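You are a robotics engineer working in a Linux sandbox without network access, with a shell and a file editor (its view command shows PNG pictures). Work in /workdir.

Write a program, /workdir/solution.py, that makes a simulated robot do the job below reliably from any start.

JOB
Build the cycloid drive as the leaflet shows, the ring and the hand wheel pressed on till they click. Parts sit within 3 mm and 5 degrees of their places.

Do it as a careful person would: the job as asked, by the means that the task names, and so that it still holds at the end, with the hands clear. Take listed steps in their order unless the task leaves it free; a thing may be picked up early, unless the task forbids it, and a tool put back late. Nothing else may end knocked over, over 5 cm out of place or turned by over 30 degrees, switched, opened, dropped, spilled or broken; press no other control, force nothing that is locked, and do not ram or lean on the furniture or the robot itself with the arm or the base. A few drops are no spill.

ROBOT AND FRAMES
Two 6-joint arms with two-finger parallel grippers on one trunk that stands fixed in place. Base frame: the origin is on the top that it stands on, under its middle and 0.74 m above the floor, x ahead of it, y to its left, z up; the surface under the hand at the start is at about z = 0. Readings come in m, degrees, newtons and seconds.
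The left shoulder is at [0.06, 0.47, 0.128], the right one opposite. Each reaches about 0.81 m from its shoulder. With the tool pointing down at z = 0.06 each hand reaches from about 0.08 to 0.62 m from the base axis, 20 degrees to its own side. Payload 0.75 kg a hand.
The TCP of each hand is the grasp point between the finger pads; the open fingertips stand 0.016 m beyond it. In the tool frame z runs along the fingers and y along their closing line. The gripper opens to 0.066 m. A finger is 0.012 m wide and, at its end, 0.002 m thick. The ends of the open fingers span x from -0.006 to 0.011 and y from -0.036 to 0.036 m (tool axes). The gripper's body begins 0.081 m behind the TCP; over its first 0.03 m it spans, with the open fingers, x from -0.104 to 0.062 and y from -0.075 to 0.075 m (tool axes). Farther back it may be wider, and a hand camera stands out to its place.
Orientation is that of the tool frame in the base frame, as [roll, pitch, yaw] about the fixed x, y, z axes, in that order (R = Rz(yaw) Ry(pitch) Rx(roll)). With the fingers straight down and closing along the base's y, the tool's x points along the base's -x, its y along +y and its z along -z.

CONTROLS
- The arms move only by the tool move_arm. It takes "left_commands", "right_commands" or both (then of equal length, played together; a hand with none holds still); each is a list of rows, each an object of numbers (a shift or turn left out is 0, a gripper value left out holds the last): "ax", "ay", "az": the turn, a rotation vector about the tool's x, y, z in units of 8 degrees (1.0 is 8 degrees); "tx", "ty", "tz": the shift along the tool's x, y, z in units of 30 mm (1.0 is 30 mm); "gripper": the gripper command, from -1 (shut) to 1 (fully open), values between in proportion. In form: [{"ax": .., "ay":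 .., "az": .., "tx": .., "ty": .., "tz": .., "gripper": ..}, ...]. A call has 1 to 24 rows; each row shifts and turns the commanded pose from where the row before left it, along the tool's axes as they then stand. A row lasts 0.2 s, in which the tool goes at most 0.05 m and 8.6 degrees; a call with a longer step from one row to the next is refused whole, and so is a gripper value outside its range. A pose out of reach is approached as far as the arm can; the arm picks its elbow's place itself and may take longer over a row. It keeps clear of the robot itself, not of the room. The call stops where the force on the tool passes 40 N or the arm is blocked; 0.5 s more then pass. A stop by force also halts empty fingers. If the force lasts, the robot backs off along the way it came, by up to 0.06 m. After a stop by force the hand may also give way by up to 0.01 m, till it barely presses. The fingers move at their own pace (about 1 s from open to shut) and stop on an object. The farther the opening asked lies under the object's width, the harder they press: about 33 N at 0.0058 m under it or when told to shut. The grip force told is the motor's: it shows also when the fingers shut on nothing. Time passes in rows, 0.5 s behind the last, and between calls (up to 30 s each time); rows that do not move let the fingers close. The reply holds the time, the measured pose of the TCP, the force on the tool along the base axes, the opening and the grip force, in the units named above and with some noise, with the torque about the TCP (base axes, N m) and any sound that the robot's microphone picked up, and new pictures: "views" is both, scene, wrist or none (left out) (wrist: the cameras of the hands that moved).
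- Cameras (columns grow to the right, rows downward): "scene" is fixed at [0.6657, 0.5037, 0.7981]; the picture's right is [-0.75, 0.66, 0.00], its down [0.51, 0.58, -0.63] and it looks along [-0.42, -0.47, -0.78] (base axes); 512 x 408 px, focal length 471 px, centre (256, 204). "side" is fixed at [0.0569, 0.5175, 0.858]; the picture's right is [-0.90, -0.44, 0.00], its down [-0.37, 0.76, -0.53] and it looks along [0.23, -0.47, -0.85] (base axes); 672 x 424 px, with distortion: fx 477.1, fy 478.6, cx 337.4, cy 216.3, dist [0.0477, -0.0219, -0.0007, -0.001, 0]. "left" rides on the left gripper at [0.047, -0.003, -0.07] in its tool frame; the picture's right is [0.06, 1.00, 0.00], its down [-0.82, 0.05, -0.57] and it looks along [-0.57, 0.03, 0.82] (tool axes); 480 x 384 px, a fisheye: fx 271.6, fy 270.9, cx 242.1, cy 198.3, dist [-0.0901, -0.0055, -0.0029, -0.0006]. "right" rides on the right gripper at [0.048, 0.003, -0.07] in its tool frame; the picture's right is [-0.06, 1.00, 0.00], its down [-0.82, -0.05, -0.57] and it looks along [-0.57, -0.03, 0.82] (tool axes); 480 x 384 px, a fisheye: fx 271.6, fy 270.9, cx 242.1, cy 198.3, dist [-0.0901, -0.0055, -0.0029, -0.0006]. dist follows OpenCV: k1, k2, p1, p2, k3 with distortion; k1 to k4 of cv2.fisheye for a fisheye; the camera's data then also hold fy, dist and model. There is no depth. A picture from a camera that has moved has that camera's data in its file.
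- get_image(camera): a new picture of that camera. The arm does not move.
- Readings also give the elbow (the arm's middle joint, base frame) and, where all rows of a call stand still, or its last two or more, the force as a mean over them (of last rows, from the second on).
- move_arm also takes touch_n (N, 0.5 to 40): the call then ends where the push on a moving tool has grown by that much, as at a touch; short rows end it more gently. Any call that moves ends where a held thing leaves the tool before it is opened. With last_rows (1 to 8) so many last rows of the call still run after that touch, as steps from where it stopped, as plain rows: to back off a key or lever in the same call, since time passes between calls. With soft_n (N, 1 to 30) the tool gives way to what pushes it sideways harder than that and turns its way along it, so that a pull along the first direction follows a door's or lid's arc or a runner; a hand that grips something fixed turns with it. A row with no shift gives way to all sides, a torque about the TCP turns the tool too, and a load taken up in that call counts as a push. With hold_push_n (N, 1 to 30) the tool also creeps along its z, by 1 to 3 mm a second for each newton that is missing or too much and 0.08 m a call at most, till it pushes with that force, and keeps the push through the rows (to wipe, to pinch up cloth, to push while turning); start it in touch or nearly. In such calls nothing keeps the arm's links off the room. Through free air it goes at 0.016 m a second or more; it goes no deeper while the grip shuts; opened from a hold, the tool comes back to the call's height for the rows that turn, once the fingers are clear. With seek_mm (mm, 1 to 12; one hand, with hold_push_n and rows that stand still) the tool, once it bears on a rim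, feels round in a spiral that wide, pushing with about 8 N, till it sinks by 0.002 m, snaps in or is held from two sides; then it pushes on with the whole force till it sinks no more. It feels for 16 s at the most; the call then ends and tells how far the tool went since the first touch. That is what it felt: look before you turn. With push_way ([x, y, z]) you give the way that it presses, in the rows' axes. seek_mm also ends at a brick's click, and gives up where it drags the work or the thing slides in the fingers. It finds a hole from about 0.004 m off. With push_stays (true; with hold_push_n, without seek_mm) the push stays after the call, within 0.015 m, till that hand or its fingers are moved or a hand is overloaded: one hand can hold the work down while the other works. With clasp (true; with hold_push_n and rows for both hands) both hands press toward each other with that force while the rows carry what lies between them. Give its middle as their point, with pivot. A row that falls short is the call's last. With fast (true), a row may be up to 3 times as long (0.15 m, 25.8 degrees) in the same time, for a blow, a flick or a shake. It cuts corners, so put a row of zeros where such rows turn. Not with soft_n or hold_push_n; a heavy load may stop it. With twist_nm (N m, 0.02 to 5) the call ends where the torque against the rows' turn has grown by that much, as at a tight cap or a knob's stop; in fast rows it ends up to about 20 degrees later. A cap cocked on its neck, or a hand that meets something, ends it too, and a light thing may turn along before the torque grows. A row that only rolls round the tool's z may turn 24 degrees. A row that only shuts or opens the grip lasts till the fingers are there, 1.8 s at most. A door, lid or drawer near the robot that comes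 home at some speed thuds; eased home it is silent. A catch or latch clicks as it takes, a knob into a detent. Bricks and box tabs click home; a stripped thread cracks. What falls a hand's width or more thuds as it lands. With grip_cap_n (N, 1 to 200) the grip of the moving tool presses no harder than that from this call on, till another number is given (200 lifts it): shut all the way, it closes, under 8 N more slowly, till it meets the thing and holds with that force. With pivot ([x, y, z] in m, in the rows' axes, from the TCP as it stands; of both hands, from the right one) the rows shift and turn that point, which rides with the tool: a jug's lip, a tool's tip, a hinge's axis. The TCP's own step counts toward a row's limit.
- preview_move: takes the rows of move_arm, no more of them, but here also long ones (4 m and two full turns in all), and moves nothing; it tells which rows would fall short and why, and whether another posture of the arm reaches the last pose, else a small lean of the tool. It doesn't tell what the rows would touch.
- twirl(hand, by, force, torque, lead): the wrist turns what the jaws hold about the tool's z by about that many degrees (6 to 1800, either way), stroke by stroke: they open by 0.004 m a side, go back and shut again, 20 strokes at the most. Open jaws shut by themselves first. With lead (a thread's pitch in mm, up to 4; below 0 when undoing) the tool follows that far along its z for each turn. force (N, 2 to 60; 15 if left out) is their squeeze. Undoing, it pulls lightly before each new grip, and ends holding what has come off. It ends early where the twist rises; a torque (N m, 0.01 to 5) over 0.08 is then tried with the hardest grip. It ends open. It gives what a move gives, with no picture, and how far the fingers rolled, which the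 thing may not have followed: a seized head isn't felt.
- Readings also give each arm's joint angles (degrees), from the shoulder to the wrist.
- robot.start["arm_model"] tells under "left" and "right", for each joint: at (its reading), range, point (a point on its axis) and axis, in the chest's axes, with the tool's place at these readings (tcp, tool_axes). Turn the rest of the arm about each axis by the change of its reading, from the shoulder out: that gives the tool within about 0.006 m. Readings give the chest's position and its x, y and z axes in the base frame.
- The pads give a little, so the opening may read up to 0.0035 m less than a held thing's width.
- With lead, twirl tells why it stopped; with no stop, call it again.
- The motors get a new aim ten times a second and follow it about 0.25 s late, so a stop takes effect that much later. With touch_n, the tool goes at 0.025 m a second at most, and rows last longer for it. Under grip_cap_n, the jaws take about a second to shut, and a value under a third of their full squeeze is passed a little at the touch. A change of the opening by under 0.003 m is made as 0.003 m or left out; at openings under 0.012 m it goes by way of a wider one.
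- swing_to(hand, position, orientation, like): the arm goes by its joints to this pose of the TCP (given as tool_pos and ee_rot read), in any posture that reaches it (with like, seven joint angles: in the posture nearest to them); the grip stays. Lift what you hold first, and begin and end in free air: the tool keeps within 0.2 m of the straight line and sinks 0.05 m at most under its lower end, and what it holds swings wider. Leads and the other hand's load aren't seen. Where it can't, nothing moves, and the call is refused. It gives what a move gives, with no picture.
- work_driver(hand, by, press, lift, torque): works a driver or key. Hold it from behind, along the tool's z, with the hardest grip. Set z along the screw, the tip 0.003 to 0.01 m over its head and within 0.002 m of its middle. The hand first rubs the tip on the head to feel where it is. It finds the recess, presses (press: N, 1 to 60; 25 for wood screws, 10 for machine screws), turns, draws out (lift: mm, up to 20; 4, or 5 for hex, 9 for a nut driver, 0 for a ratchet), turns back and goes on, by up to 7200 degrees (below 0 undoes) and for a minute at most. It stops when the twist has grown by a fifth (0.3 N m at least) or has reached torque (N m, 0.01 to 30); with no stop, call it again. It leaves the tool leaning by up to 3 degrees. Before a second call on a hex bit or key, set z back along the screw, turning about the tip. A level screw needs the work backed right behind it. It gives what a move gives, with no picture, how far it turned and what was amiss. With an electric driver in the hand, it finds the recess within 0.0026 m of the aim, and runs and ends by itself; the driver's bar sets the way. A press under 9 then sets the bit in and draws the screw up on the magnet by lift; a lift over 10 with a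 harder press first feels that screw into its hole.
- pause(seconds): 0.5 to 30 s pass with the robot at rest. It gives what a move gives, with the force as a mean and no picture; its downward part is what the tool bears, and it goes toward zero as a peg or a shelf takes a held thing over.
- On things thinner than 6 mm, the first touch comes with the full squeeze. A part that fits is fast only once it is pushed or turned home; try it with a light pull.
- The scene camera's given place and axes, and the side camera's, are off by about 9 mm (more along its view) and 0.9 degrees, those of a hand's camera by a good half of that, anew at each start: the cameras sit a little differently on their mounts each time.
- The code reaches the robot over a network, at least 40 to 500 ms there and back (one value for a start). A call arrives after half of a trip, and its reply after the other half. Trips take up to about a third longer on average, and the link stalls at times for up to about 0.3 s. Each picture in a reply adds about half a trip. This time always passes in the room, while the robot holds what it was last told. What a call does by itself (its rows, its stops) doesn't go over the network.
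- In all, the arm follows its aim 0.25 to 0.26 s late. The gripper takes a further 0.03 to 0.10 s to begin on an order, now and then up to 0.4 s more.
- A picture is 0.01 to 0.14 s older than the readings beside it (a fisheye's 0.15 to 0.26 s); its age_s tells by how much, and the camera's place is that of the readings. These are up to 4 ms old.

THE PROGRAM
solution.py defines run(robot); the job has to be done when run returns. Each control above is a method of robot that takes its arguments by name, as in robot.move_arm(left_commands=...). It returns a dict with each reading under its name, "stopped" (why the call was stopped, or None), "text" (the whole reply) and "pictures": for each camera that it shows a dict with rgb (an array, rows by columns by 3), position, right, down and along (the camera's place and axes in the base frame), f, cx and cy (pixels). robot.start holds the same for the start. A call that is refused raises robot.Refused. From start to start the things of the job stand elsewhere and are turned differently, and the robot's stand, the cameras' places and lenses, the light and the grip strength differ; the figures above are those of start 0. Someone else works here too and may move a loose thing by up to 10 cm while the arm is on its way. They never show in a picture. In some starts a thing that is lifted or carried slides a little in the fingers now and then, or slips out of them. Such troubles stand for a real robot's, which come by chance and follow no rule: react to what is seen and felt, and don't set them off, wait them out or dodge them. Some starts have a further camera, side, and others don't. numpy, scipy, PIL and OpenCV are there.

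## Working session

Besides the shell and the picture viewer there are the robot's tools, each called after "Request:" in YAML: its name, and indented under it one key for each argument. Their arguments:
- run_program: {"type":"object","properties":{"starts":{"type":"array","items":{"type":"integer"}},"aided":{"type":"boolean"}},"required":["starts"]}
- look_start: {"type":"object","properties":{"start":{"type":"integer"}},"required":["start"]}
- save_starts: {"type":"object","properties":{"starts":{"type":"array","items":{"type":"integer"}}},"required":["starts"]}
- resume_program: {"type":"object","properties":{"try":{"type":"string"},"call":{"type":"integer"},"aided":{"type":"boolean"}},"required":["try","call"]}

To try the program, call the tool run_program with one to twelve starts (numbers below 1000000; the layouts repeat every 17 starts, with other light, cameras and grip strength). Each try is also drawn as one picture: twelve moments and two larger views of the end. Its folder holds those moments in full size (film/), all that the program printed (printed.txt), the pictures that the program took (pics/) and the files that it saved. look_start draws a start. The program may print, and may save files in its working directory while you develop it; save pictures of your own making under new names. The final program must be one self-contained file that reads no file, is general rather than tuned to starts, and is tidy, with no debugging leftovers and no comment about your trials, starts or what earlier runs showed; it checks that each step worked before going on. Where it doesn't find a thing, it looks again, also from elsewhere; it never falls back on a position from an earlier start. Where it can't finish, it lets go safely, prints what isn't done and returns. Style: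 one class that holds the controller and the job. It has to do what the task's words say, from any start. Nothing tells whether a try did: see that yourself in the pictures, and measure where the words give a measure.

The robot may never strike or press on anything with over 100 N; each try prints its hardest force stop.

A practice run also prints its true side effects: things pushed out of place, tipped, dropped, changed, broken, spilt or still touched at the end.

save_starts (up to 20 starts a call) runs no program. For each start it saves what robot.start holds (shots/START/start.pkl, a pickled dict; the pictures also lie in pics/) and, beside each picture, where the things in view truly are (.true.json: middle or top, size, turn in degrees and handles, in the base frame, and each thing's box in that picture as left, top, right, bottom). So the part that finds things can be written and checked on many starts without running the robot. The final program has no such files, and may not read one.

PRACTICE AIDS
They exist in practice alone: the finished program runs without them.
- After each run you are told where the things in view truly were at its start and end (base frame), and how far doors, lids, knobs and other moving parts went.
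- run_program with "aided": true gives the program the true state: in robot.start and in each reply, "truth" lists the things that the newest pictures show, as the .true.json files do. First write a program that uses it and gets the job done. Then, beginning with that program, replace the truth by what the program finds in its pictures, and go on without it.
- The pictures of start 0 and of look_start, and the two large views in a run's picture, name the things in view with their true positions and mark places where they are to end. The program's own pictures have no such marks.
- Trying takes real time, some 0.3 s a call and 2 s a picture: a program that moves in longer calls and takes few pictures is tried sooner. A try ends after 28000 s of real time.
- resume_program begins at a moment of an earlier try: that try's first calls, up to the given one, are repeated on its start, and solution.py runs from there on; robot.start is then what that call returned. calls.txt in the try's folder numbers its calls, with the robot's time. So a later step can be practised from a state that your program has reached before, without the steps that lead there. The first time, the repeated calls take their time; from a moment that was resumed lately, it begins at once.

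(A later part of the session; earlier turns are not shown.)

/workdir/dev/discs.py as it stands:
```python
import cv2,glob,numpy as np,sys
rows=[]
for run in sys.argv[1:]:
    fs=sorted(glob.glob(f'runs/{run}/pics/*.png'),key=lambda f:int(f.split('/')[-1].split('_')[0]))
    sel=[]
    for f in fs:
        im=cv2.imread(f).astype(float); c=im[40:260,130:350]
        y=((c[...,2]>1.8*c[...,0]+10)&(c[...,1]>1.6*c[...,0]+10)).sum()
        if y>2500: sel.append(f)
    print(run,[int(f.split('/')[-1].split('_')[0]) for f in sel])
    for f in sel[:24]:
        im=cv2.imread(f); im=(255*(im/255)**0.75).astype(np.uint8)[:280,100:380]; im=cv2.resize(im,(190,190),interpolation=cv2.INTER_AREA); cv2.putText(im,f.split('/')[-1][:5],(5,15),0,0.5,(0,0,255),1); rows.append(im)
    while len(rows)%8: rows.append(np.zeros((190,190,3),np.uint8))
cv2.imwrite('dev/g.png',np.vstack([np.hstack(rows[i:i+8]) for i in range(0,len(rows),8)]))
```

View /workdir/dev/g.png

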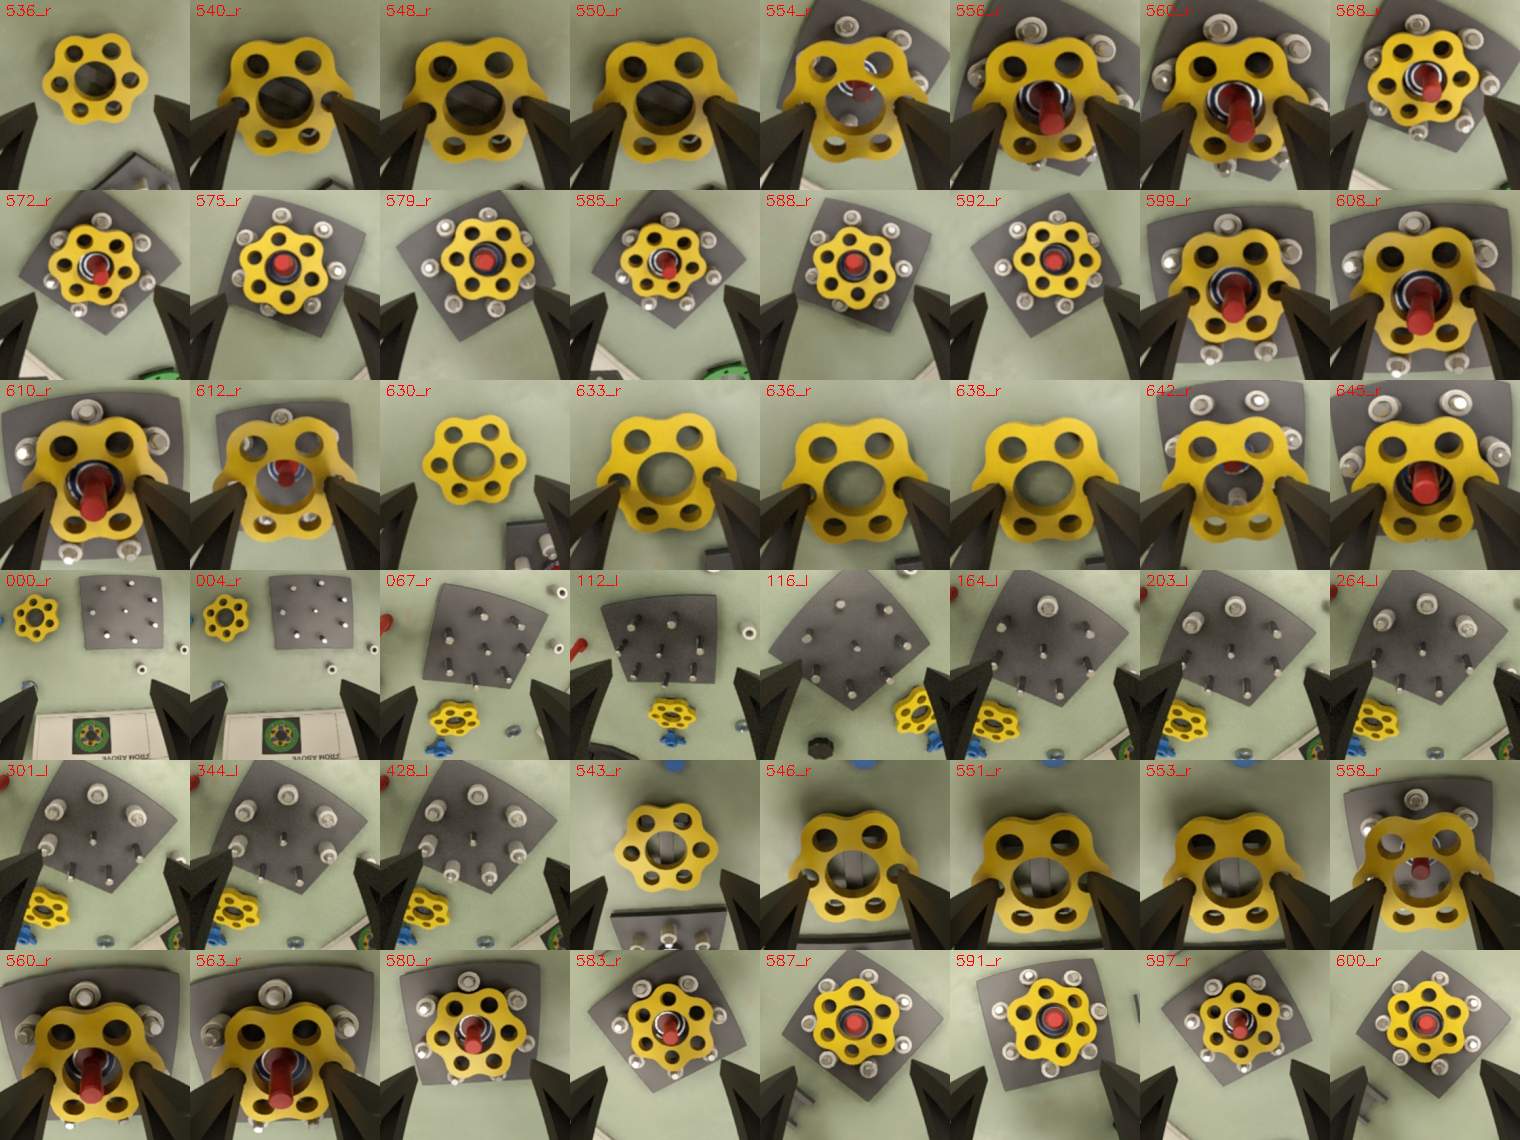

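Request:
run_program:
  starts: [224,225,226,227,228,229,230,231,232,233,234,235]

```text
start 224: the program ran to its end; ended at 1525 s after 807 calls; force stops 0; side effects: none; picture: runs/040_start224/film.png
truly, at the start (base frame, m): drive base middle [0.362, 0.028, 0.018], turned 151.0 degrees; roller middle [0.274, 0.213, 0.009], turned 157.0 degrees; roller middle [0.26, 0.274, 0.009], turned 173.0 degrees; roller middle [0.252, -0.025, 0.009], turned -173.0 degrees; roller middle [0.0, 0.077, 0.009], turned -74.0 degrees; roller middle [0.315, -0.087, 0.009], turned -9.0 degrees; roller middle [0.219, -0.114, 0.009], turned 52.0 degrees; roller middle [0.255, 0.363, 0.009], turned 121.0 degrees; eccentric cam middle [0.166, -0.315, 0.021], turned 84.0 degrees; cam bearing middle [0.155, 0.089, 0.005], turned -89.0 degrees; lobed disc middle [0.325, -0.174, 0.014], turned -93.0 degrees; output flange middle [0.345, -0.28, 0.014], turned 76.0 degrees; pin ring middle [0.399, 0.242, 0.012], turned -95.0 degrees; hand wheel middle [0.13, -0.084, 0.009], turned -48.0 degrees; disc rest middle [0.325, -0.174, 0.005], turned -93.0 degrees; leaflet middle [0.581, -0.001, 0.133], turned -91.0 degrees
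truly, at the end (base frame, m): drive base middle [0.362, 0.028, 0.018], turned 151.0 degrees; roller middle [0.321, 0.011, 0.019], turned 151.0 degrees; roller middle [0.393, 0.062, 0.019], turned 162.0 degrees; roller middle [0.355, 0.073, 0.019], turned -164.0 degrees; roller middle [0.408, 0.025, 0.019], turned -35.0 degrees; roller middle [0.389, -0.009, 0.019], turned 101.0 degrees; roller middle [0.35, -0.016, 0.019], turned 42.0 degrees; roller middle [0.323, 0.05, 0.019], turned 88.0 degrees; eccentric cam middle [0.359, 0.03, 0.031], turned 150.0 degrees; cam bearing middle [0.36, 0.03, 0.015], turned -71.0 degrees; lobed disc middle [0.36, 0.029, 0.015], turned -91.0 degrees; output flange middle [0.366, 0.034, 0.025], turned 150.0 degrees; pin ring middle [0.362, 0.028, 0.031], turned -106.0 degrees; hand wheel middle [0.362, 0.028, 0.049], turned -30.0 degrees; ring rest middle [0.398, 0.243, 0.005], turned -95.0 degrees; disc rest middle [0.325, -0.174, 0.005], turned -93.0 degrees
The drive is built.

start 225: the program ran to its end; ended at 1648 s after 863 calls; force stops 0; side effects: none; picture: runs/040_start225/film.png
truly, at the start (base frame, m): drive base middle [0.305, -0.043, 0.018], turned -92.0 degrees; roller middle [0.147, 0.016, 0.009], turned 165.0 degrees; roller middle [0.4, 0.064, 0.009], turned -36.0 degrees; roller middle [0.184, 0.208, 0.009], turned 169.0 degrees; roller middle [0.435, 0.261, 0.009], turned -14.0 degrees; roller middle [0.154, -0.097, 0.009], turned 79.0 degrees; roller middle [0.118, 0.232, 0.009], turned -105.0 degrees; roller middle [0.002, 0.207, 0.009], turned 141.0 degrees; eccentric cam middle [0.19, -0.047, 0.021], turned -172.0 degrees; cam bearing middle [0.266, -0.383, 0.005],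 turned 34.0 degrees; lobed disc middle [0.341, -0.18, 0.014], turned -111.0 degrees; output flange middle [0.12, -0.205, 0.014], turned -114.0 degrees; pin ring middle [0.273, 0.147, 0.012], turned -90.0 degrees; hand wheel middle [0.298, -0.29, 0.009], turned -55.0 degrees; ring rest middle [0.273, 0.147, 0.005], turned -90.0 degrees; disc rest middle [0.341, -0.18, 0.005], turned -111.0 degrees
truly, at the end (base frame, m): drive base middle [0.305, -0.044, 0.018], turned -92.0 degrees; roller middle [0.261, -0.032, 0.019], turned -106.0 degrees; roller middle [0.339, -0.073, 0.019], turned -94.0 degrees; roller middle [0.326, -0.003, 0.019], turned -179.0 degrees; roller middle [0.303, -0.089, 0.019], turned -46.0 degrees; roller middle [0.268, -0.07, 0.019], turned 56.0 degrees; roller middle [0.349, -0.035, 0.019], turned -13.0 degrees; roller middle [0.287, -0.002, 0.019], turned -178.0 degrees; eccentric cam middle [0.305, -0.047, 0.031], turned -94.0 degrees; lobed disc middle [0.304, -0.047, 0.015], turned -91.0 degrees; output flange middle [0.298, -0.044, 0.025], turned -91.0 degrees; pin ring middle [0.305, -0.044, 0.031], turned -40.0 degrees; hand wheel middle [0.305, -0.044, 0.049], turned -48.0 degrees; disc rest middle [0.34, -0.181, 0.005], turned -111.0 degrees; ring rest middle [0.273, 0.147, 0.005], turned -90.0 degrees; sample spool middle [0.09, 0.755, 0.026], turned 0.0 degrees
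Trying again: the right arm was stopped: stopped in row 6 (right hand): the held thing left the tool; the commanded pose is now the measured one.
The drive is built.

start 226: the program ran to its end; ended at 1774 s after 894 calls; force stops 0; side effects: none; picture: runs/040_start226/film.png
truly, at the start (base frame, m): drive base middle [0.223, 0.058, 0.018], turned 86.0 degrees; roller middle [0.329, 0.066, 0.009], turned 170.0 degrees; roller middle [0.16, 0.206, 0.009], turned -66.0 degrees; roller middle [0.058, 0.06, 0.009], turned -34.0 degrees; roller middle [0.205, 0.231, 0.009], turned -78.0 degrees; roller middle [0.1, 0.025, 0.009], turned -68.0 degrees; roller middle [0.367, 0.098, 0.009], turned 84.0 degrees; roller middle [0.215, -0.043, 0.009], turned 95.0 degrees; eccentric cam middle [0.022, -0.104, 0.021], turned 168.0 degrees; cam bearing middle [0.359, -0.206, 0.005], turned 79.0 degrees; lobed disc middle [0.31, -0.092, 0.014], turned -122.0 degrees; output flange middle [0.142, -0.084, 0.014], turned 127.0 degrees; pin ring middle [0.316, 0.203, 0.012], turned -94.0 degrees; hand wheel middle [0.217, -0.178, 0.009], turned -102.0 degrees; disc rest middle [0.31, -0.092, 0.005], turned -122.0 degrees; ring rest middle [0.316, 0.203, 0.005], turned -94.0 degrees
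truly, at the end (base frame, m): drive base middle [0.223, 0.058, 0.018], turned 86.0 degrees; roller middle [0.266, 0.045, 0.019], turned 158.0 degrees; roller middle [0.189, 0.089, 0.019], turned -78.0 degrees; roller middle [0.24, 0.016, 0.019], turned -17.0 degrees; roller middle [0.225, 0.103, 0.019], turned -92.0 degrees; roller middle [0.201, 0.019, 0.019], turned -60.0 degrees; roller middle [0.26, 0.084, 0.019], turned 70.0 degrees; roller middle [0.178, 0.051, 0.019], turned 103.0 degrees; eccentric cam middle [0.223, 0.062, 0.031], turned 87.0 degrees; cam bearing middle [0.223, 0.062, 0.015], turned 106.0 degrees; lobed disc middle [0.223, 0.061, 0.015], turned -34.0 degrees; output flange middle [0.229, 0.058, 0.025], turned 88.0 degrees; pin ring middle [0.223, 0.058, 0.031], turned -119.0 degrees; hand wheel middle [0.223, 0.058, 0.049], turned -139.0 degrees; ring rest middle [0.316, 0.204, 0.005], turned -94.0 degrees; sample spool middle [0.09, 0.755, 0.026], turned 0.0 degrees
Trying again: the left arm was stopped: stopped in row 7 (left hand): the held thing left the tool; the commanded pose is now the measured one.
The drive is built.

start 227: the program ran to its end; ended at 1905 s after 1035 calls; force stops 0; side effects: none; picture: runs/040_start227/film.png
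truly, at the start (base frame, m): drive base middle [0.242, 0.017, 0.018], turned -170.0 degrees; roller middle [0.35, 0.308, 0.009], turned 133.0 degrees; roller middle [0.396, 0.268, 0.009], turned 162.0 degrees; roller middle [0.063, 0.1, 0.009], turned 73.0 degrees; roller middle [0.4, -0.051, 0.009], turned -110.0 degrees; roller middle [0.124, -0.067, 0.009], turned 73.0 degrees; roller middle [0.433, -0.119, 0.009], turned 22.0 degrees; roller middle [0.244, 0.135, 0.009], turned 73.0 degrees; eccentric cam middle [0.153, -0.365, 0.021], turned -102.0 degrees; cam bearing middle [0.351, -0.062, 0.005], turned -59.0 degrees; lobed disc middle [0.21, -0.223, 0.014], turned -79.0 degrees; output flange middle [0.344, -0.373, 0.014], turned 48.0 degrees; pin ring middle [0.398, 0.138, 0.012], turned -93.0 degrees; hand wheel middle [0.229, -0.132, 0.009], turned -134.0 degrees; ring rest middle [0.398, 0.138, 0.005], turned -93.0 degrees; disc rest middle [0.21, -0.223, 0.005], turned -79.0 degrees
truly, at the end (base frame, m): drive base middle [0.242, 0.017, 0.018], turned -170.0 degrees; roller middle [0.22, -0.022, 0.019], turned 89.0 degrees; roller middle [0.285, 0.005, 0.019], turned 128.0 degrees; roller middle [0.197, 0.01, 0.019], turned 96.0 degrees; roller middle [0.208, 0.048, 0.019], turned -95.0 degrees; roller middle [0.259, -0.024, 0.019], turned 116.0 degrees; roller middle [0.245, 0.063, 0.019], turned 20.0 degrees; roller middle [0.279, 0.044, 0.019], turned 70.0 degrees; eccentric cam middle [0.238, 0.017, 0.031], turned -172.0 degrees; cam bearing middle [0.238, 0.017, 0.015], turned -38.0 degrees; lobed disc middle [0.239, 0.017, 0.015], turned -108.0 degrees; output flange middle [0.248, 0.016, 0.025], turned 70.0 degrees; pin ring middle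 [0.242, 0.017, 0.031], turned -119.0 degrees; hand wheel middle [0.242, 0.018, 0.049], turned -169.0 degrees; disc rest middle [0.207, -0.225, 0.005], turned -79.0 degrees; sample spool middle [0.14, 0.705, 0.026], turned 0.0 degrees
Trying again: the disc is not at its seat.
Trying again: the disc is not held as it should be.
Trying again: the wheel does not go on.
The drive is built.

start 228: the program ran to its end; ended at 1660 s after 879 calls; force stops 0; side effects: none; picture: runs/040_start228/film.png
truly, at the start (base frame, m): drive base middle [0.291, 0.091, 0.018], turned -77.0 degrees; roller middle [0.324, 0.378, 0.009], turned -138.0 degrees; roller middle [0.271, 0.211, 0.009], turned 27.0 degrees; roller middle [0.411, 0.034, 0.009], turned -37.0 degrees; roller middle [0.114, 0.024, 0.009], turned -24.0 degrees; roller middle [0.405, 0.142, 0.009], turned 4.0 degrees; roller middle [0.135, 0.108, 0.009], turned 100.0 degrees; roller middle [0.231, 0.211, 0.009], turned -5.0 degrees; eccentric cam middle [0.209, -0.281, 0.021], turned 95.0 degrees; cam bearing middle [0.341, -0.29, 0.005], turned -145.0 degrees; lobed disc middle [0.198, -0.075, 0.014], turned -101.0 degrees; output flange middle [0.164, -0.177, 0.014], turned 80.0 degrees; pin ring middle [0.416, 0.251, 0.012], turned -89.0 degrees; hand wheel middle [0.363, -0.186, 0.009], turned 126.0 degrees; disc rest middle [0.198, -0.075, 0.005], turned -101.0 degrees; ring rest middle [0.416, 0.251, 0.005], turned -89.0 degrees
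truly, at the end (base frame, m): drive base middle [0.291, 0.091, 0.018], turned -77.0 degrees; roller middle [0.332, 0.072, 0.019], turned -167.0 degrees; roller middle [0.3, 0.135, 0.019], turned 20.0 degrees; roller middle [0.262, 0.055, 0.019], turned -60.0 degrees; roller middle [0.245, 0.09, 0.019], turned -21.0 degrees; roller middle [0.301, 0.047, 0.019], turned -12.0 degrees; roller middle [0.262, 0.126, 0.019], turned 122.0 degrees; roller middle [0.331, 0.111, 0.019], turned 10.0 degrees; eccentric cam middle [0.291, 0.088, 0.031], turned -78.0 degrees; cam bearing middle [0.291, 0.087, 0.015], turned 15.0 degrees; lobed disc middle [0.291, 0.087, 0.015], turned -134.0 degrees; output flange middle [0.284, 0.089, 0.025], turned -74.0 degrees; pin ring middle [0.291, 0.091, 0.031], turned -77.0 degrees; hand wheel middle [0.291, 0.091, 0.049], turned -167.0 degrees; ring rest middle [0.416, 0.251, 0.005], turned -89.0 degrees
Trying again: the wheel does not go on.
The drive is built.

start 229: the program ran to its end; ended at 1261 s after 734 calls; force stops 0; side effects: none; picture: runs/040_start229/film.png
truly, at the start (base frame, m): drive base middle [0.201, 0.106, 0.018], turned 176.0 degrees; roller middle [0.156, 0.003, 0.009], turned -52.0 degrees; roller middle [0.307, 0.162, 0.009], turned -140.0 degrees; roller middle [0.344, 0.039, 0.009], turned 45.0 degrees; roller middle [0.144, 0.286, 0.009], turned 105.0 degrees; roller middle [0.261, -0.009, 0.009], turned -177.0 degrees; roller middle [0.061, 0.05, 0.009], turned -54.0 degrees; roller middle [0.188, 0.344, 0.009], turned 5.0 degrees; eccentric cam middle [0.183, -0.252, 0.021], turned -59.0 degrees; cam bearing middle [0.338, -0.028, 0.005], turned 113.0 degrees; lobed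 disc middle [0.256, -0.16, 0.014], turned -90.0 degrees; output flange middle [0.026, -0.109, 0.014], turned -126.0 degrees; pin ring middle [0.27, 0.251, 0.012], turned -80.0 degrees; hand wheel middle [0.172, -0.126, 0.009], turned 84.0 degrees; leaflet middle [0.49, -0.016, 0.133], turned -90.0 degrees; disc rest middle [0.256, -0.16, 0.005], turned -90.0 degrees
truly, at the end (base frame, m): drive base middle [0.201, 0.106, 0.018], turned 176.0 degrees; roller middle [0.208, 0.062, 0.019], turned -42.0 degrees; roller middle [0.241, 0.084, 0.019], turned -152.0 degrees; roller middle [0.243, 0.123, 0.019], turned 42.0 degrees; roller middle [0.171, 0.073, 0.019], turned 100.0 degrees; roller middle [0.176, 0.144, 0.019], turned 177.0 degrees; roller middle [0.215, 0.15, 0.019], turned -19.0 degrees; roller middle [0.156, 0.109, 0.019], turned -29.0 degrees; eccentric cam middle [0.198, 0.107, 0.031], turned 173.0 degrees; cam bearing middle [0.198, 0.107, 0.015], turned 97.0 degrees; lobed disc middle [0.198, 0.107, 0.015], turned 57.0 degrees; output flange middle [0.202, 0.113, 0.025], turned 177.0 degrees; pin ring middle [0.201, 0.106, 0.031], turned -81.0 degrees; hand wheel middle [0.201, 0.107, 0.049], turned 86.0 degrees; ring rest middle [0.27, 0.251, 0.005], turned -80.0 degrees; disc rest middle [0.256, -0.16, 0.005], turned -90.0 degrees
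The drive is built.

start 230: the program ran to its end; ended at 1607 s after 771 calls; force stops 0; side effects: none; picture: runs/040_start230/film.png
truly, at the start (base frame, m): drive base middle [0.198, -0.041, 0.018], turned -81.0 degrees; roller middle [0.234, 0.187, 0.009], turned 123.0 degrees; roller middle [0.305, 0.185, 0.009], turned -145.0 degrees; roller middle [0.336, -0.042, 0.009], turned -103.0 degrees; roller middle [0.397, 0.268, 0.009], turned -56.0 degrees; roller middle [0.363, 0.036, 0.009], turned -137.0 degrees; roller middle [0.408, -0.176, 0.009], turned 139.0 degrees; roller middle [0.403, -0.04, 0.009], turned 115.0 degrees; eccentric cam middle [0.203, -0.292, 0.021], turned 123.0 degrees; cam bearing middle [0.349, -0.156, 0.005], turned 41.0 degrees; lobed disc middle [0.312, -0.257, 0.014], turned -60.0 degrees; output flange middle [0.152, -0.189, 0.014], turned 159.0 degrees; pin ring middle [0.465, 0.163, 0.012], turned -104.0 degrees; hand wheel middle [0.25, -0.439, 0.009], turned 156.0 degrees; disc rest middle [0.312, -0.257, 0.005], turned -60.0 degrees; ring rest middle [0.465, 0.163, 0.005], turned -104.0 degrees
truly, at the end (base frame, m): drive base middle [0.198, -0.041, 0.018], turned -81.0 degrees; roller middle [0.24, -0.024, 0.019], turned 132.0 degrees; roller middle [0.172, -0.004, 0.019], turned -177.0 degrees; roller middle [0.238, -0.063, 0.019], turned -92.0 degrees; roller middle [0.153, -0.038, 0.019], turned -99.0 degrees; roller middle [0.211, 0.003, 0.019], turned -158.0 degrees; roller middle [0.167, -0.074, 0.019], turned -172.0 degrees; roller middle [0.205, -0.086, 0.019], turned 133.0 degrees; eccentric cam middle [0.199, -0.044, 0.031], turned -79.0 degrees; cam bearing middle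 [0.199, -0.044, 0.015], turned 59.0 degrees; lobed disc middle [0.199, -0.044, 0.015], turned -21.0 degrees; output flange middle [0.201, -0.034, 0.025], turned 159.0 degrees; pin ring middle [0.198, -0.041, 0.031], turned -132.0 degrees; hand wheel middle [0.198, -0.041, 0.049], turned -125.0 degrees; disc rest middle [0.315, -0.255, 0.005], turned -62.0 degrees; sample spool middle [0.14, 0.705, 0.026], turned 0.0 degrees
The drive is built.

start 231: the program ran to its end; ended at 1760 s after 903 calls; force stops 0; side effects: none; picture: runs/040_start231/film.png
truly, at the start (base frame, m): drive base middle [0.347, 0.024, 0.018], turned 88.0 degrees; roller middle [0.054, 0.237, 0.009], turned -1.0 degrees; roller middle [0.279, -0.122, 0.009], turned -20.0 degrees; roller middle [0.248, 0.289, 0.009], turned 91.0 degrees; roller middle [0.244, 0.157, 0.009], turned 92.0 degrees; roller middle [0.106, 0.022, 0.009], turned 12.0 degrees; roller middle [0.2, 0.068, 0.009], turned -60.0 degrees; roller middle [0.151, 0.371, 0.009], turned 172.0 degrees; eccentric cam middle [0.103, -0.213, 0.021], turned 7.0 degrees; cam bearing middle [0.158, -0.023, 0.005], turned -47.0 degrees; lobed disc middle [0.204, -0.14, 0.014], turned -104.0 degrees; output flange middle [0.383, -0.167, 0.014], turned 124.0 degrees; pin ring middle [0.34, 0.175, 0.012], turned -92.0 degrees; hand wheel middle [0.195, -0.26, 0.009], turned 113.0 degrees; leaflet middle [0.54, -0.016, 0.133], turned -89.0 degrees; disc rest middle [0.204, -0.14, 0.005], turned -104.0 degrees
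truly, at the end (base frame, m): drive base middle [0.347, 0.024, 0.018], turned 88.0 degrees; roller middle [0.349, 0.069, 0.019], turned 9.0 degrees; roller middle [0.326, -0.016, 0.019], turned 31.0 degrees; roller middle [0.312, 0.054, 0.019], turned 98.0 degrees; roller middle [0.383, 0.051, 0.019], turned 75.0 degrees; roller middle [0.365, -0.017, 0.019], turned -74.0 degrees; roller middle [0.302, 0.016, 0.019], turned -39.0 degrees; roller middle [0.391, 0.012, 0.019], turned 9.0 degrees; eccentric cam middle [0.347, 0.027, 0.031], turned 86.0 degrees; cam bearing middle [0.347, 0.028, 0.015], turned -34.0 degrees; lobed disc middle [0.347, 0.028, 0.015], turned -36.0 degrees; output flange middle [0.344, 0.03, 0.025], turned -154.0 degrees; pin ring middle [0.347, 0.024, 0.031], turned -66.0 degrees; hand wheel middle [0.347, 0.024, 0.049], turned 176.0 degrees; ring rest middle [0.34, 0.175, 0.005], turned -92.0 degrees; disc rest middle [0.205, -0.138, 0.005], turned -104.0 degrees
The drive is built.

start 232: the program ran to its end; ended at 1461 s after 722 calls; force stops 0; side effects: none; picture: runs/040_start232/film.png
truly, at the start (base frame, m): drive base middle [0.329, -0.084, 0.018], turned -78.0 degrees; roller middle [0.155, 0.186, 0.009], turned -29.0 degrees; roller middle [0.268, 0.049, 0.009], turned -45.0 degrees; roller middle [0.356, 0.28, 0.009], turned 148.0 degrees; roller middle [0.165, -0.003, 0.009], turned 53.0 degrees; roller middle [0.277, 0.153, 0.009], turned -156.0 degrees; roller middle [0.123, 0.044, 0.009], turned -100.0 degrees; roller middle [0.285, 0.1, 0.009], turned 178.0 degrees; eccentric cam middle [0.166, 0.06, 0.021], turned -29.0 degrees; cam bearing middle [0.162, -0.146, 0.005], turned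 -17.0 degrees; lobed disc middle [0.259, -0.244, 0.014], turned -68.0 degrees; output flange middle [0.072, -0.197, 0.014], turned -124.0 degrees; pin ring middle [0.38, 0.146, 0.012], turned -113.0 degrees; hand wheel middle [0.12, -0.283, 0.009], turned 104.0 degrees; ring rest middle [0.38, 0.146, 0.005], turned -113.0 degrees; leaflet middle [0.575, -0.103, 0.133], turned -93.0 degrees
truly, at the end (base frame, m): drive base middle [0.329, -0.085, 0.018], turned -78.0 degrees; roller middle [0.302, -0.049, 0.019], turned 54.0 degrees; roller middle [0.34, -0.041, 0.019], turned -55.0 degrees; roller middle [0.284, -0.083, 0.019], turned -169.0 degrees; roller middle [0.3, -0.119, 0.019], turned 23.0 degrees; roller middle [0.371, -0.066, 0.019], turned -156.0 degrees; roller middle [0.339, -0.129, 0.019], turned -124.0 degrees; roller middle [0.37, -0.105, 0.019], turned 159.0 degrees; eccentric cam middle [0.33, -0.088, 0.031], turned -76.0 degrees; cam bearing middle [0.33, -0.088, 0.015], turned -37.0 degrees; lobed disc middle [0.33, -0.088, 0.015], turned -78.0 degrees; output flange middle [0.331, -0.079, 0.025], turned 160.0 degrees; pin ring middle [0.329, -0.085, 0.031], turned -130.0 degrees; hand wheel middle [0.329, -0.085, 0.049], turned 101.0 degrees; disc rest middle [0.257, -0.245, 0.005], turned -68.0 degrees; sample spool middle [0.14, 0.705, 0.026], turned 0.0 degrees
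The drive is built.

start 233: the program ran to its end; ended at 1371 s after 766 calls; force stops 0; side effects: none; picture: runs/040_start233/film.png
truly, at the start (base frame, m): drive base middle [0.344, -0.035, 0.018], turned 85.0 degrees; roller middle [0.141, 0.082, 0.009], turned 147.0 degrees; roller middle [0.04, 0.215, 0.009], turned -73.0 degrees; roller middle [0.213, 0.064, 0.009], turned 4.0 degrees; roller middle [0.146, 0.045, 0.009], turned 177.0 degrees; roller middle [0.203, 0.013, 0.009], turned 155.0 degrees; roller middle [0.102, 0.319, 0.009], turned 16.0 degrees; roller middle [0.32, 0.089, 0.009], turned -146.0 degrees; eccentric cam middle [0.241, -0.014, 0.021], turned -74.0 degrees; cam bearing middle [0.233, -0.357, 0.005], turned -119.0 degrees; lobed disc middle [0.307, -0.188, 0.014], turned -90.0 degrees; output flange middle [0.324, -0.311, 0.014], turned 45.0 degrees; pin ring middle [0.267, 0.212, 0.012], turned -77.0 degrees; hand wheel middle [0.15, -0.128, 0.009], turned 177.0 degrees; disc rest middle [0.307, -0.188, 0.005], turned -90.0 degrees; ring rest middle [0.267, 0.212, 0.005], turned -77.0 degrees
truly, at the end (base frame, m): drive base middle [0.344, -0.036, 0.018], turned 85.0 degrees; roller middle [0.36, -0.078, 0.019], turned 133.0 degrees; roller middle [0.348, 0.01, 0.019], turned -58.0 degrees; roller middle [0.3, -0.042, 0.019], turned 10.0 degrees; roller middle [0.321, -0.075, 0.019], turned 164.0 degrees; roller middle [0.387, -0.049, 0.019], turned 162.0 degrees; roller middle [0.382, -0.01, 0.019], turned -173.0 degrees; roller middle [0.311, -0.005, 0.019], turned 142.0 degrees; eccentric cam middle [0.344, -0.032, 0.031], turned 85.0 degrees; cam bearing middle [0.344, -0.032, 0.015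], turned -63.0 degrees; lobed disc middle [0.344, -0.032, 0.015], turned -93.0 degrees; output flange middle [0.351, -0.036, 0.025], turned 85.0 degrees; pin ring middle [0.344, -0.036, 0.031], turned 34.0 degrees; hand wheel middle [0.344, -0.035, 0.049], turned 131.0 degrees; ring rest middle [0.267, 0.212, 0.005], turned -77.0 degrees; disc rest middle [0.31, -0.183, 0.005], turned -89.0 degrees
The drive is built.

start 234: the program ran to its end; ended at 1882 s after 1030 calls; force stops 0; side effects: none; picture: runs/040_start234/film.png
truly, at the start (base frame, m): drive base middle [0.323, 0.016, 0.018], turned -95.0 degrees; roller middle [0.127, -0.108, 0.009], turned 23.0 degrees; roller middle [0.01, 0.227, 0.009], turned -40.0 degrees; roller middle [0.154, 0.113, 0.009], turned 90.0 degrees; roller middle [0.149, 0.201, 0.009], turned 134.0 degrees; roller middle [0.227, 0.015, 0.009], turned -155.0 degrees; roller middle [0.102, 0.224, 0.009], turned 52.0 degrees; roller middle [0.193, 0.225, 0.009], turned -147.0 degrees; eccentric cam middle [0.153, -0.289, 0.021], turned -66.0 degrees; cam bearing middle [0.129, -0.235, 0.005], turned -129.0 degrees; lobed disc middle [0.229, -0.259, 0.014], turned -83.0 degrees; output flange middle [0.333, -0.251, 0.014], turned -75.0 degrees; pin ring middle [0.331, 0.173, 0.012], turned -94.0 degrees; hand wheel middle [0.309, -0.14, 0.009], turned 21.0 degrees; leaflet middle [0.535, -0.046, 0.133], turned -89.0 degrees; ring rest middle [0.331, 0.173, 0.005], turned -94.0 degrees
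truly, at the end (base frame, m): drive base middle [0.323, 0.016, 0.018], turned -95.0 degrees; roller middle [0.319, -0.029, 0.019], turned 59.0 degrees; roller middle [0.368, 0.022, 0.019], turned -82.0 degrees; roller middle [0.307, 0.058, 0.019], turned 123.0 degrees; roller middle [0.285, -0.009, 0.019], turned 130.0 degrees; roller middle [0.356, -0.015, 0.019], turned -149.0 degrees; roller middle [0.346, 0.055, 0.019], turned 37.0 degrees; roller middle [0.28, 0.03, 0.019], turned 161.0 degrees; eccentric cam middle [0.323, 0.013, 0.031], turned -97.0 degrees; cam bearing middle [0.323, 0.013, 0.015], turned 165.0 degrees; lobed disc middle [0.323, 0.013, 0.015], turned -156.0 degrees; output flange middle [0.326, 0.01, 0.025], turned 24.0 degrees; pin ring middle [0.323, 0.016, 0.031], turned -95.0 degrees; hand wheel middle [0.323, 0.016, 0.049], turned -6.0 degrees; disc rest middle [0.229, -0.26, 0.005], turned -83.0 degrees; ring rest middle [0.331, 0.173, 0.005], turned -94.0 degrees
Trying again: the wheel does not go on.
The drive is built.

start 235: the program ran to its end; ended at 1772 s after 810 calls; force stops 0; side effects: none; picture: runs/040_start235/film.png
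truly, at the start (base frame, m): drive base middle [0.338, -0.019, 0.018], turned 99.0 degrees; roller middle [0.153, -0.123, 0.009], turned -90.0 degrees; roller middle [0.198, 0.016, 0.009], turned 172.0 degrees; roller middle [-0.001, 0.266, 0.009], turned 23.0 degrees; roller middle [0.134, 0.211, 0.009], turned 128.0 degrees; roller middle [0.174, 0.063, 0.009], turned -174.0 degrees; roller middle [0.351, 0.099, 0.009], turned -52.0 degrees; roller middle [0.162, 0.282, 0.009], turned 163.0 degrees; eccentric cam middle [0.296, -0.375, 0.021], turned 60.0 degrees; cam bearing middle [0.393, -0.203, 0.005], turned 177.0 degrees; lobed disc middle [0.293, -0.204, 0.014], turned -90.0 degrees; output flange middle [0.177, -0.059, 0.014], turned -91.0 degrees; pin ring middle [0.263, 0.23, 0.012], turned -120.0 degrees; hand wheel middle [0.141, 0.01, 0.009], turned -76.0 degrees; leaflet middle [0.529, 0.013, 0.133], turned -89.0 degrees; ring rest middle [0.263, 0.23, 0.005], turned -120.0 degrees
truly, at the end (base frame, m): drive base middle [0.338, -0.018, 0.018], turned 99.0 degrees; roller middle [0.325, -0.062, 0.019], turned -75.0 degrees; roller middle [0.383, -0.022, 0.019], turned -70.0 degrees; roller middle [0.369, 0.015, 0.019], turned -50.0 degrees; roller middle [0.299, 0.004, 0.019], turned 138.0 degrees; roller middle [0.364, -0.056, 0.019], turned 145.0 degrees; roller middle [0.331, 0.026, 0.019], turned -63.0 degrees; roller middle [0.296, -0.035, 0.019], turned -93.0 degrees; eccentric cam middle [0.337, -0.015, 0.031], turned 98.0 degrees; cam bearing middle [0.338, -0.015, 0.015], turned -162.0 degrees; lobed disc middle [0.338, -0.015, 0.015], turned -140.0 degrees; output flange middle [0.344, -0.018, 0.025], turned 99.0 degrees; pin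 ring middle [0.338, -0.018, 0.031], turned -4.0 degrees; hand wheel middle [0.338, -0.018, 0.049], turned -172.0 degrees; ring rest middle [0.264, 0.23, 0.005], turned -120.0 degrees; disc rest middle [0.293, -0.204, 0.005], turned -90.0 degrees
The drive is built.
```

```bash
cd /workdir; cat > dev/strip.py <<'E'
import cv2,glob,numpy as np,sys
rows=[]
for run,a,b in zip(sys.argv[1::3],sys.argv[2::3],sys.argv[3::3]):
    fs=sorted(glob.glob(f'runs/{run}/pics/*.png'),key=lambda f:int(f.split('/')[-1].split('_')[0]))
    for f in [f for f in fs if int(a)<=int(f.split('/')[-1].split('_')[0])<=int(b)]:
        im=cv2.imread(f); im=(255*(im/255)**0.75).astype(np.uint8)[:280,100:380]; im=cv2.resize(im,(250,250),interpolation=cv2.INTER_AREA); cv2.putText(im,f.split('/')[-1][:5],(5,15),0,0.5,(0,0,255),1); rows.append(im)
    while len(rows)%6: rows.append(np.zeros((250,250,3),np.uint8))
cv2.imwrite('dev/g.png',np.vstack([np.hstack(rows[i:i+6]) for i in range(0,len(rows),6)]))
E
python3 dev/discs.py 040_start227 | cut -c1-300
```

```text
040_start227 [495, 499, 507, 509, 513, 516, 522, 537, 540, 543, 547, 554, 557, 561, 569, 581, 590, 593, 597, 604, 611, 613, 615, 630, 634, 639, 641, 645, 648, 652, 660, 663, 667, 671, 674, 677, 680, 692, 696, 700, 703, 721, 723, 732, 735, 765, 768, 771, 790, 793, 796, 811, 814, 817, 823, 826, 839, 8
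```

```bash
cd /workdir && md5sum solution.py dev_039/solution_clean.py && wc -l solution.py && python3 -m py_compile solution.py && echo compiled && grep -nE "open\(|pickle|imwrite|imread|\.save\(|truth|savez|np\.load|os\.|json" solution.py | head -20; grep -nE "^class |^def run" solution.py
```

```text
aed8189aae579b417190ea60610adf08  solution.py
aed8189aae579b417190ea60610adf08  dev_039/solution_clean.py
2015 solution.py
compiled
777:class Trouble(Exception):
781:class CycloidBuilder:
2014:def run(robot):
```

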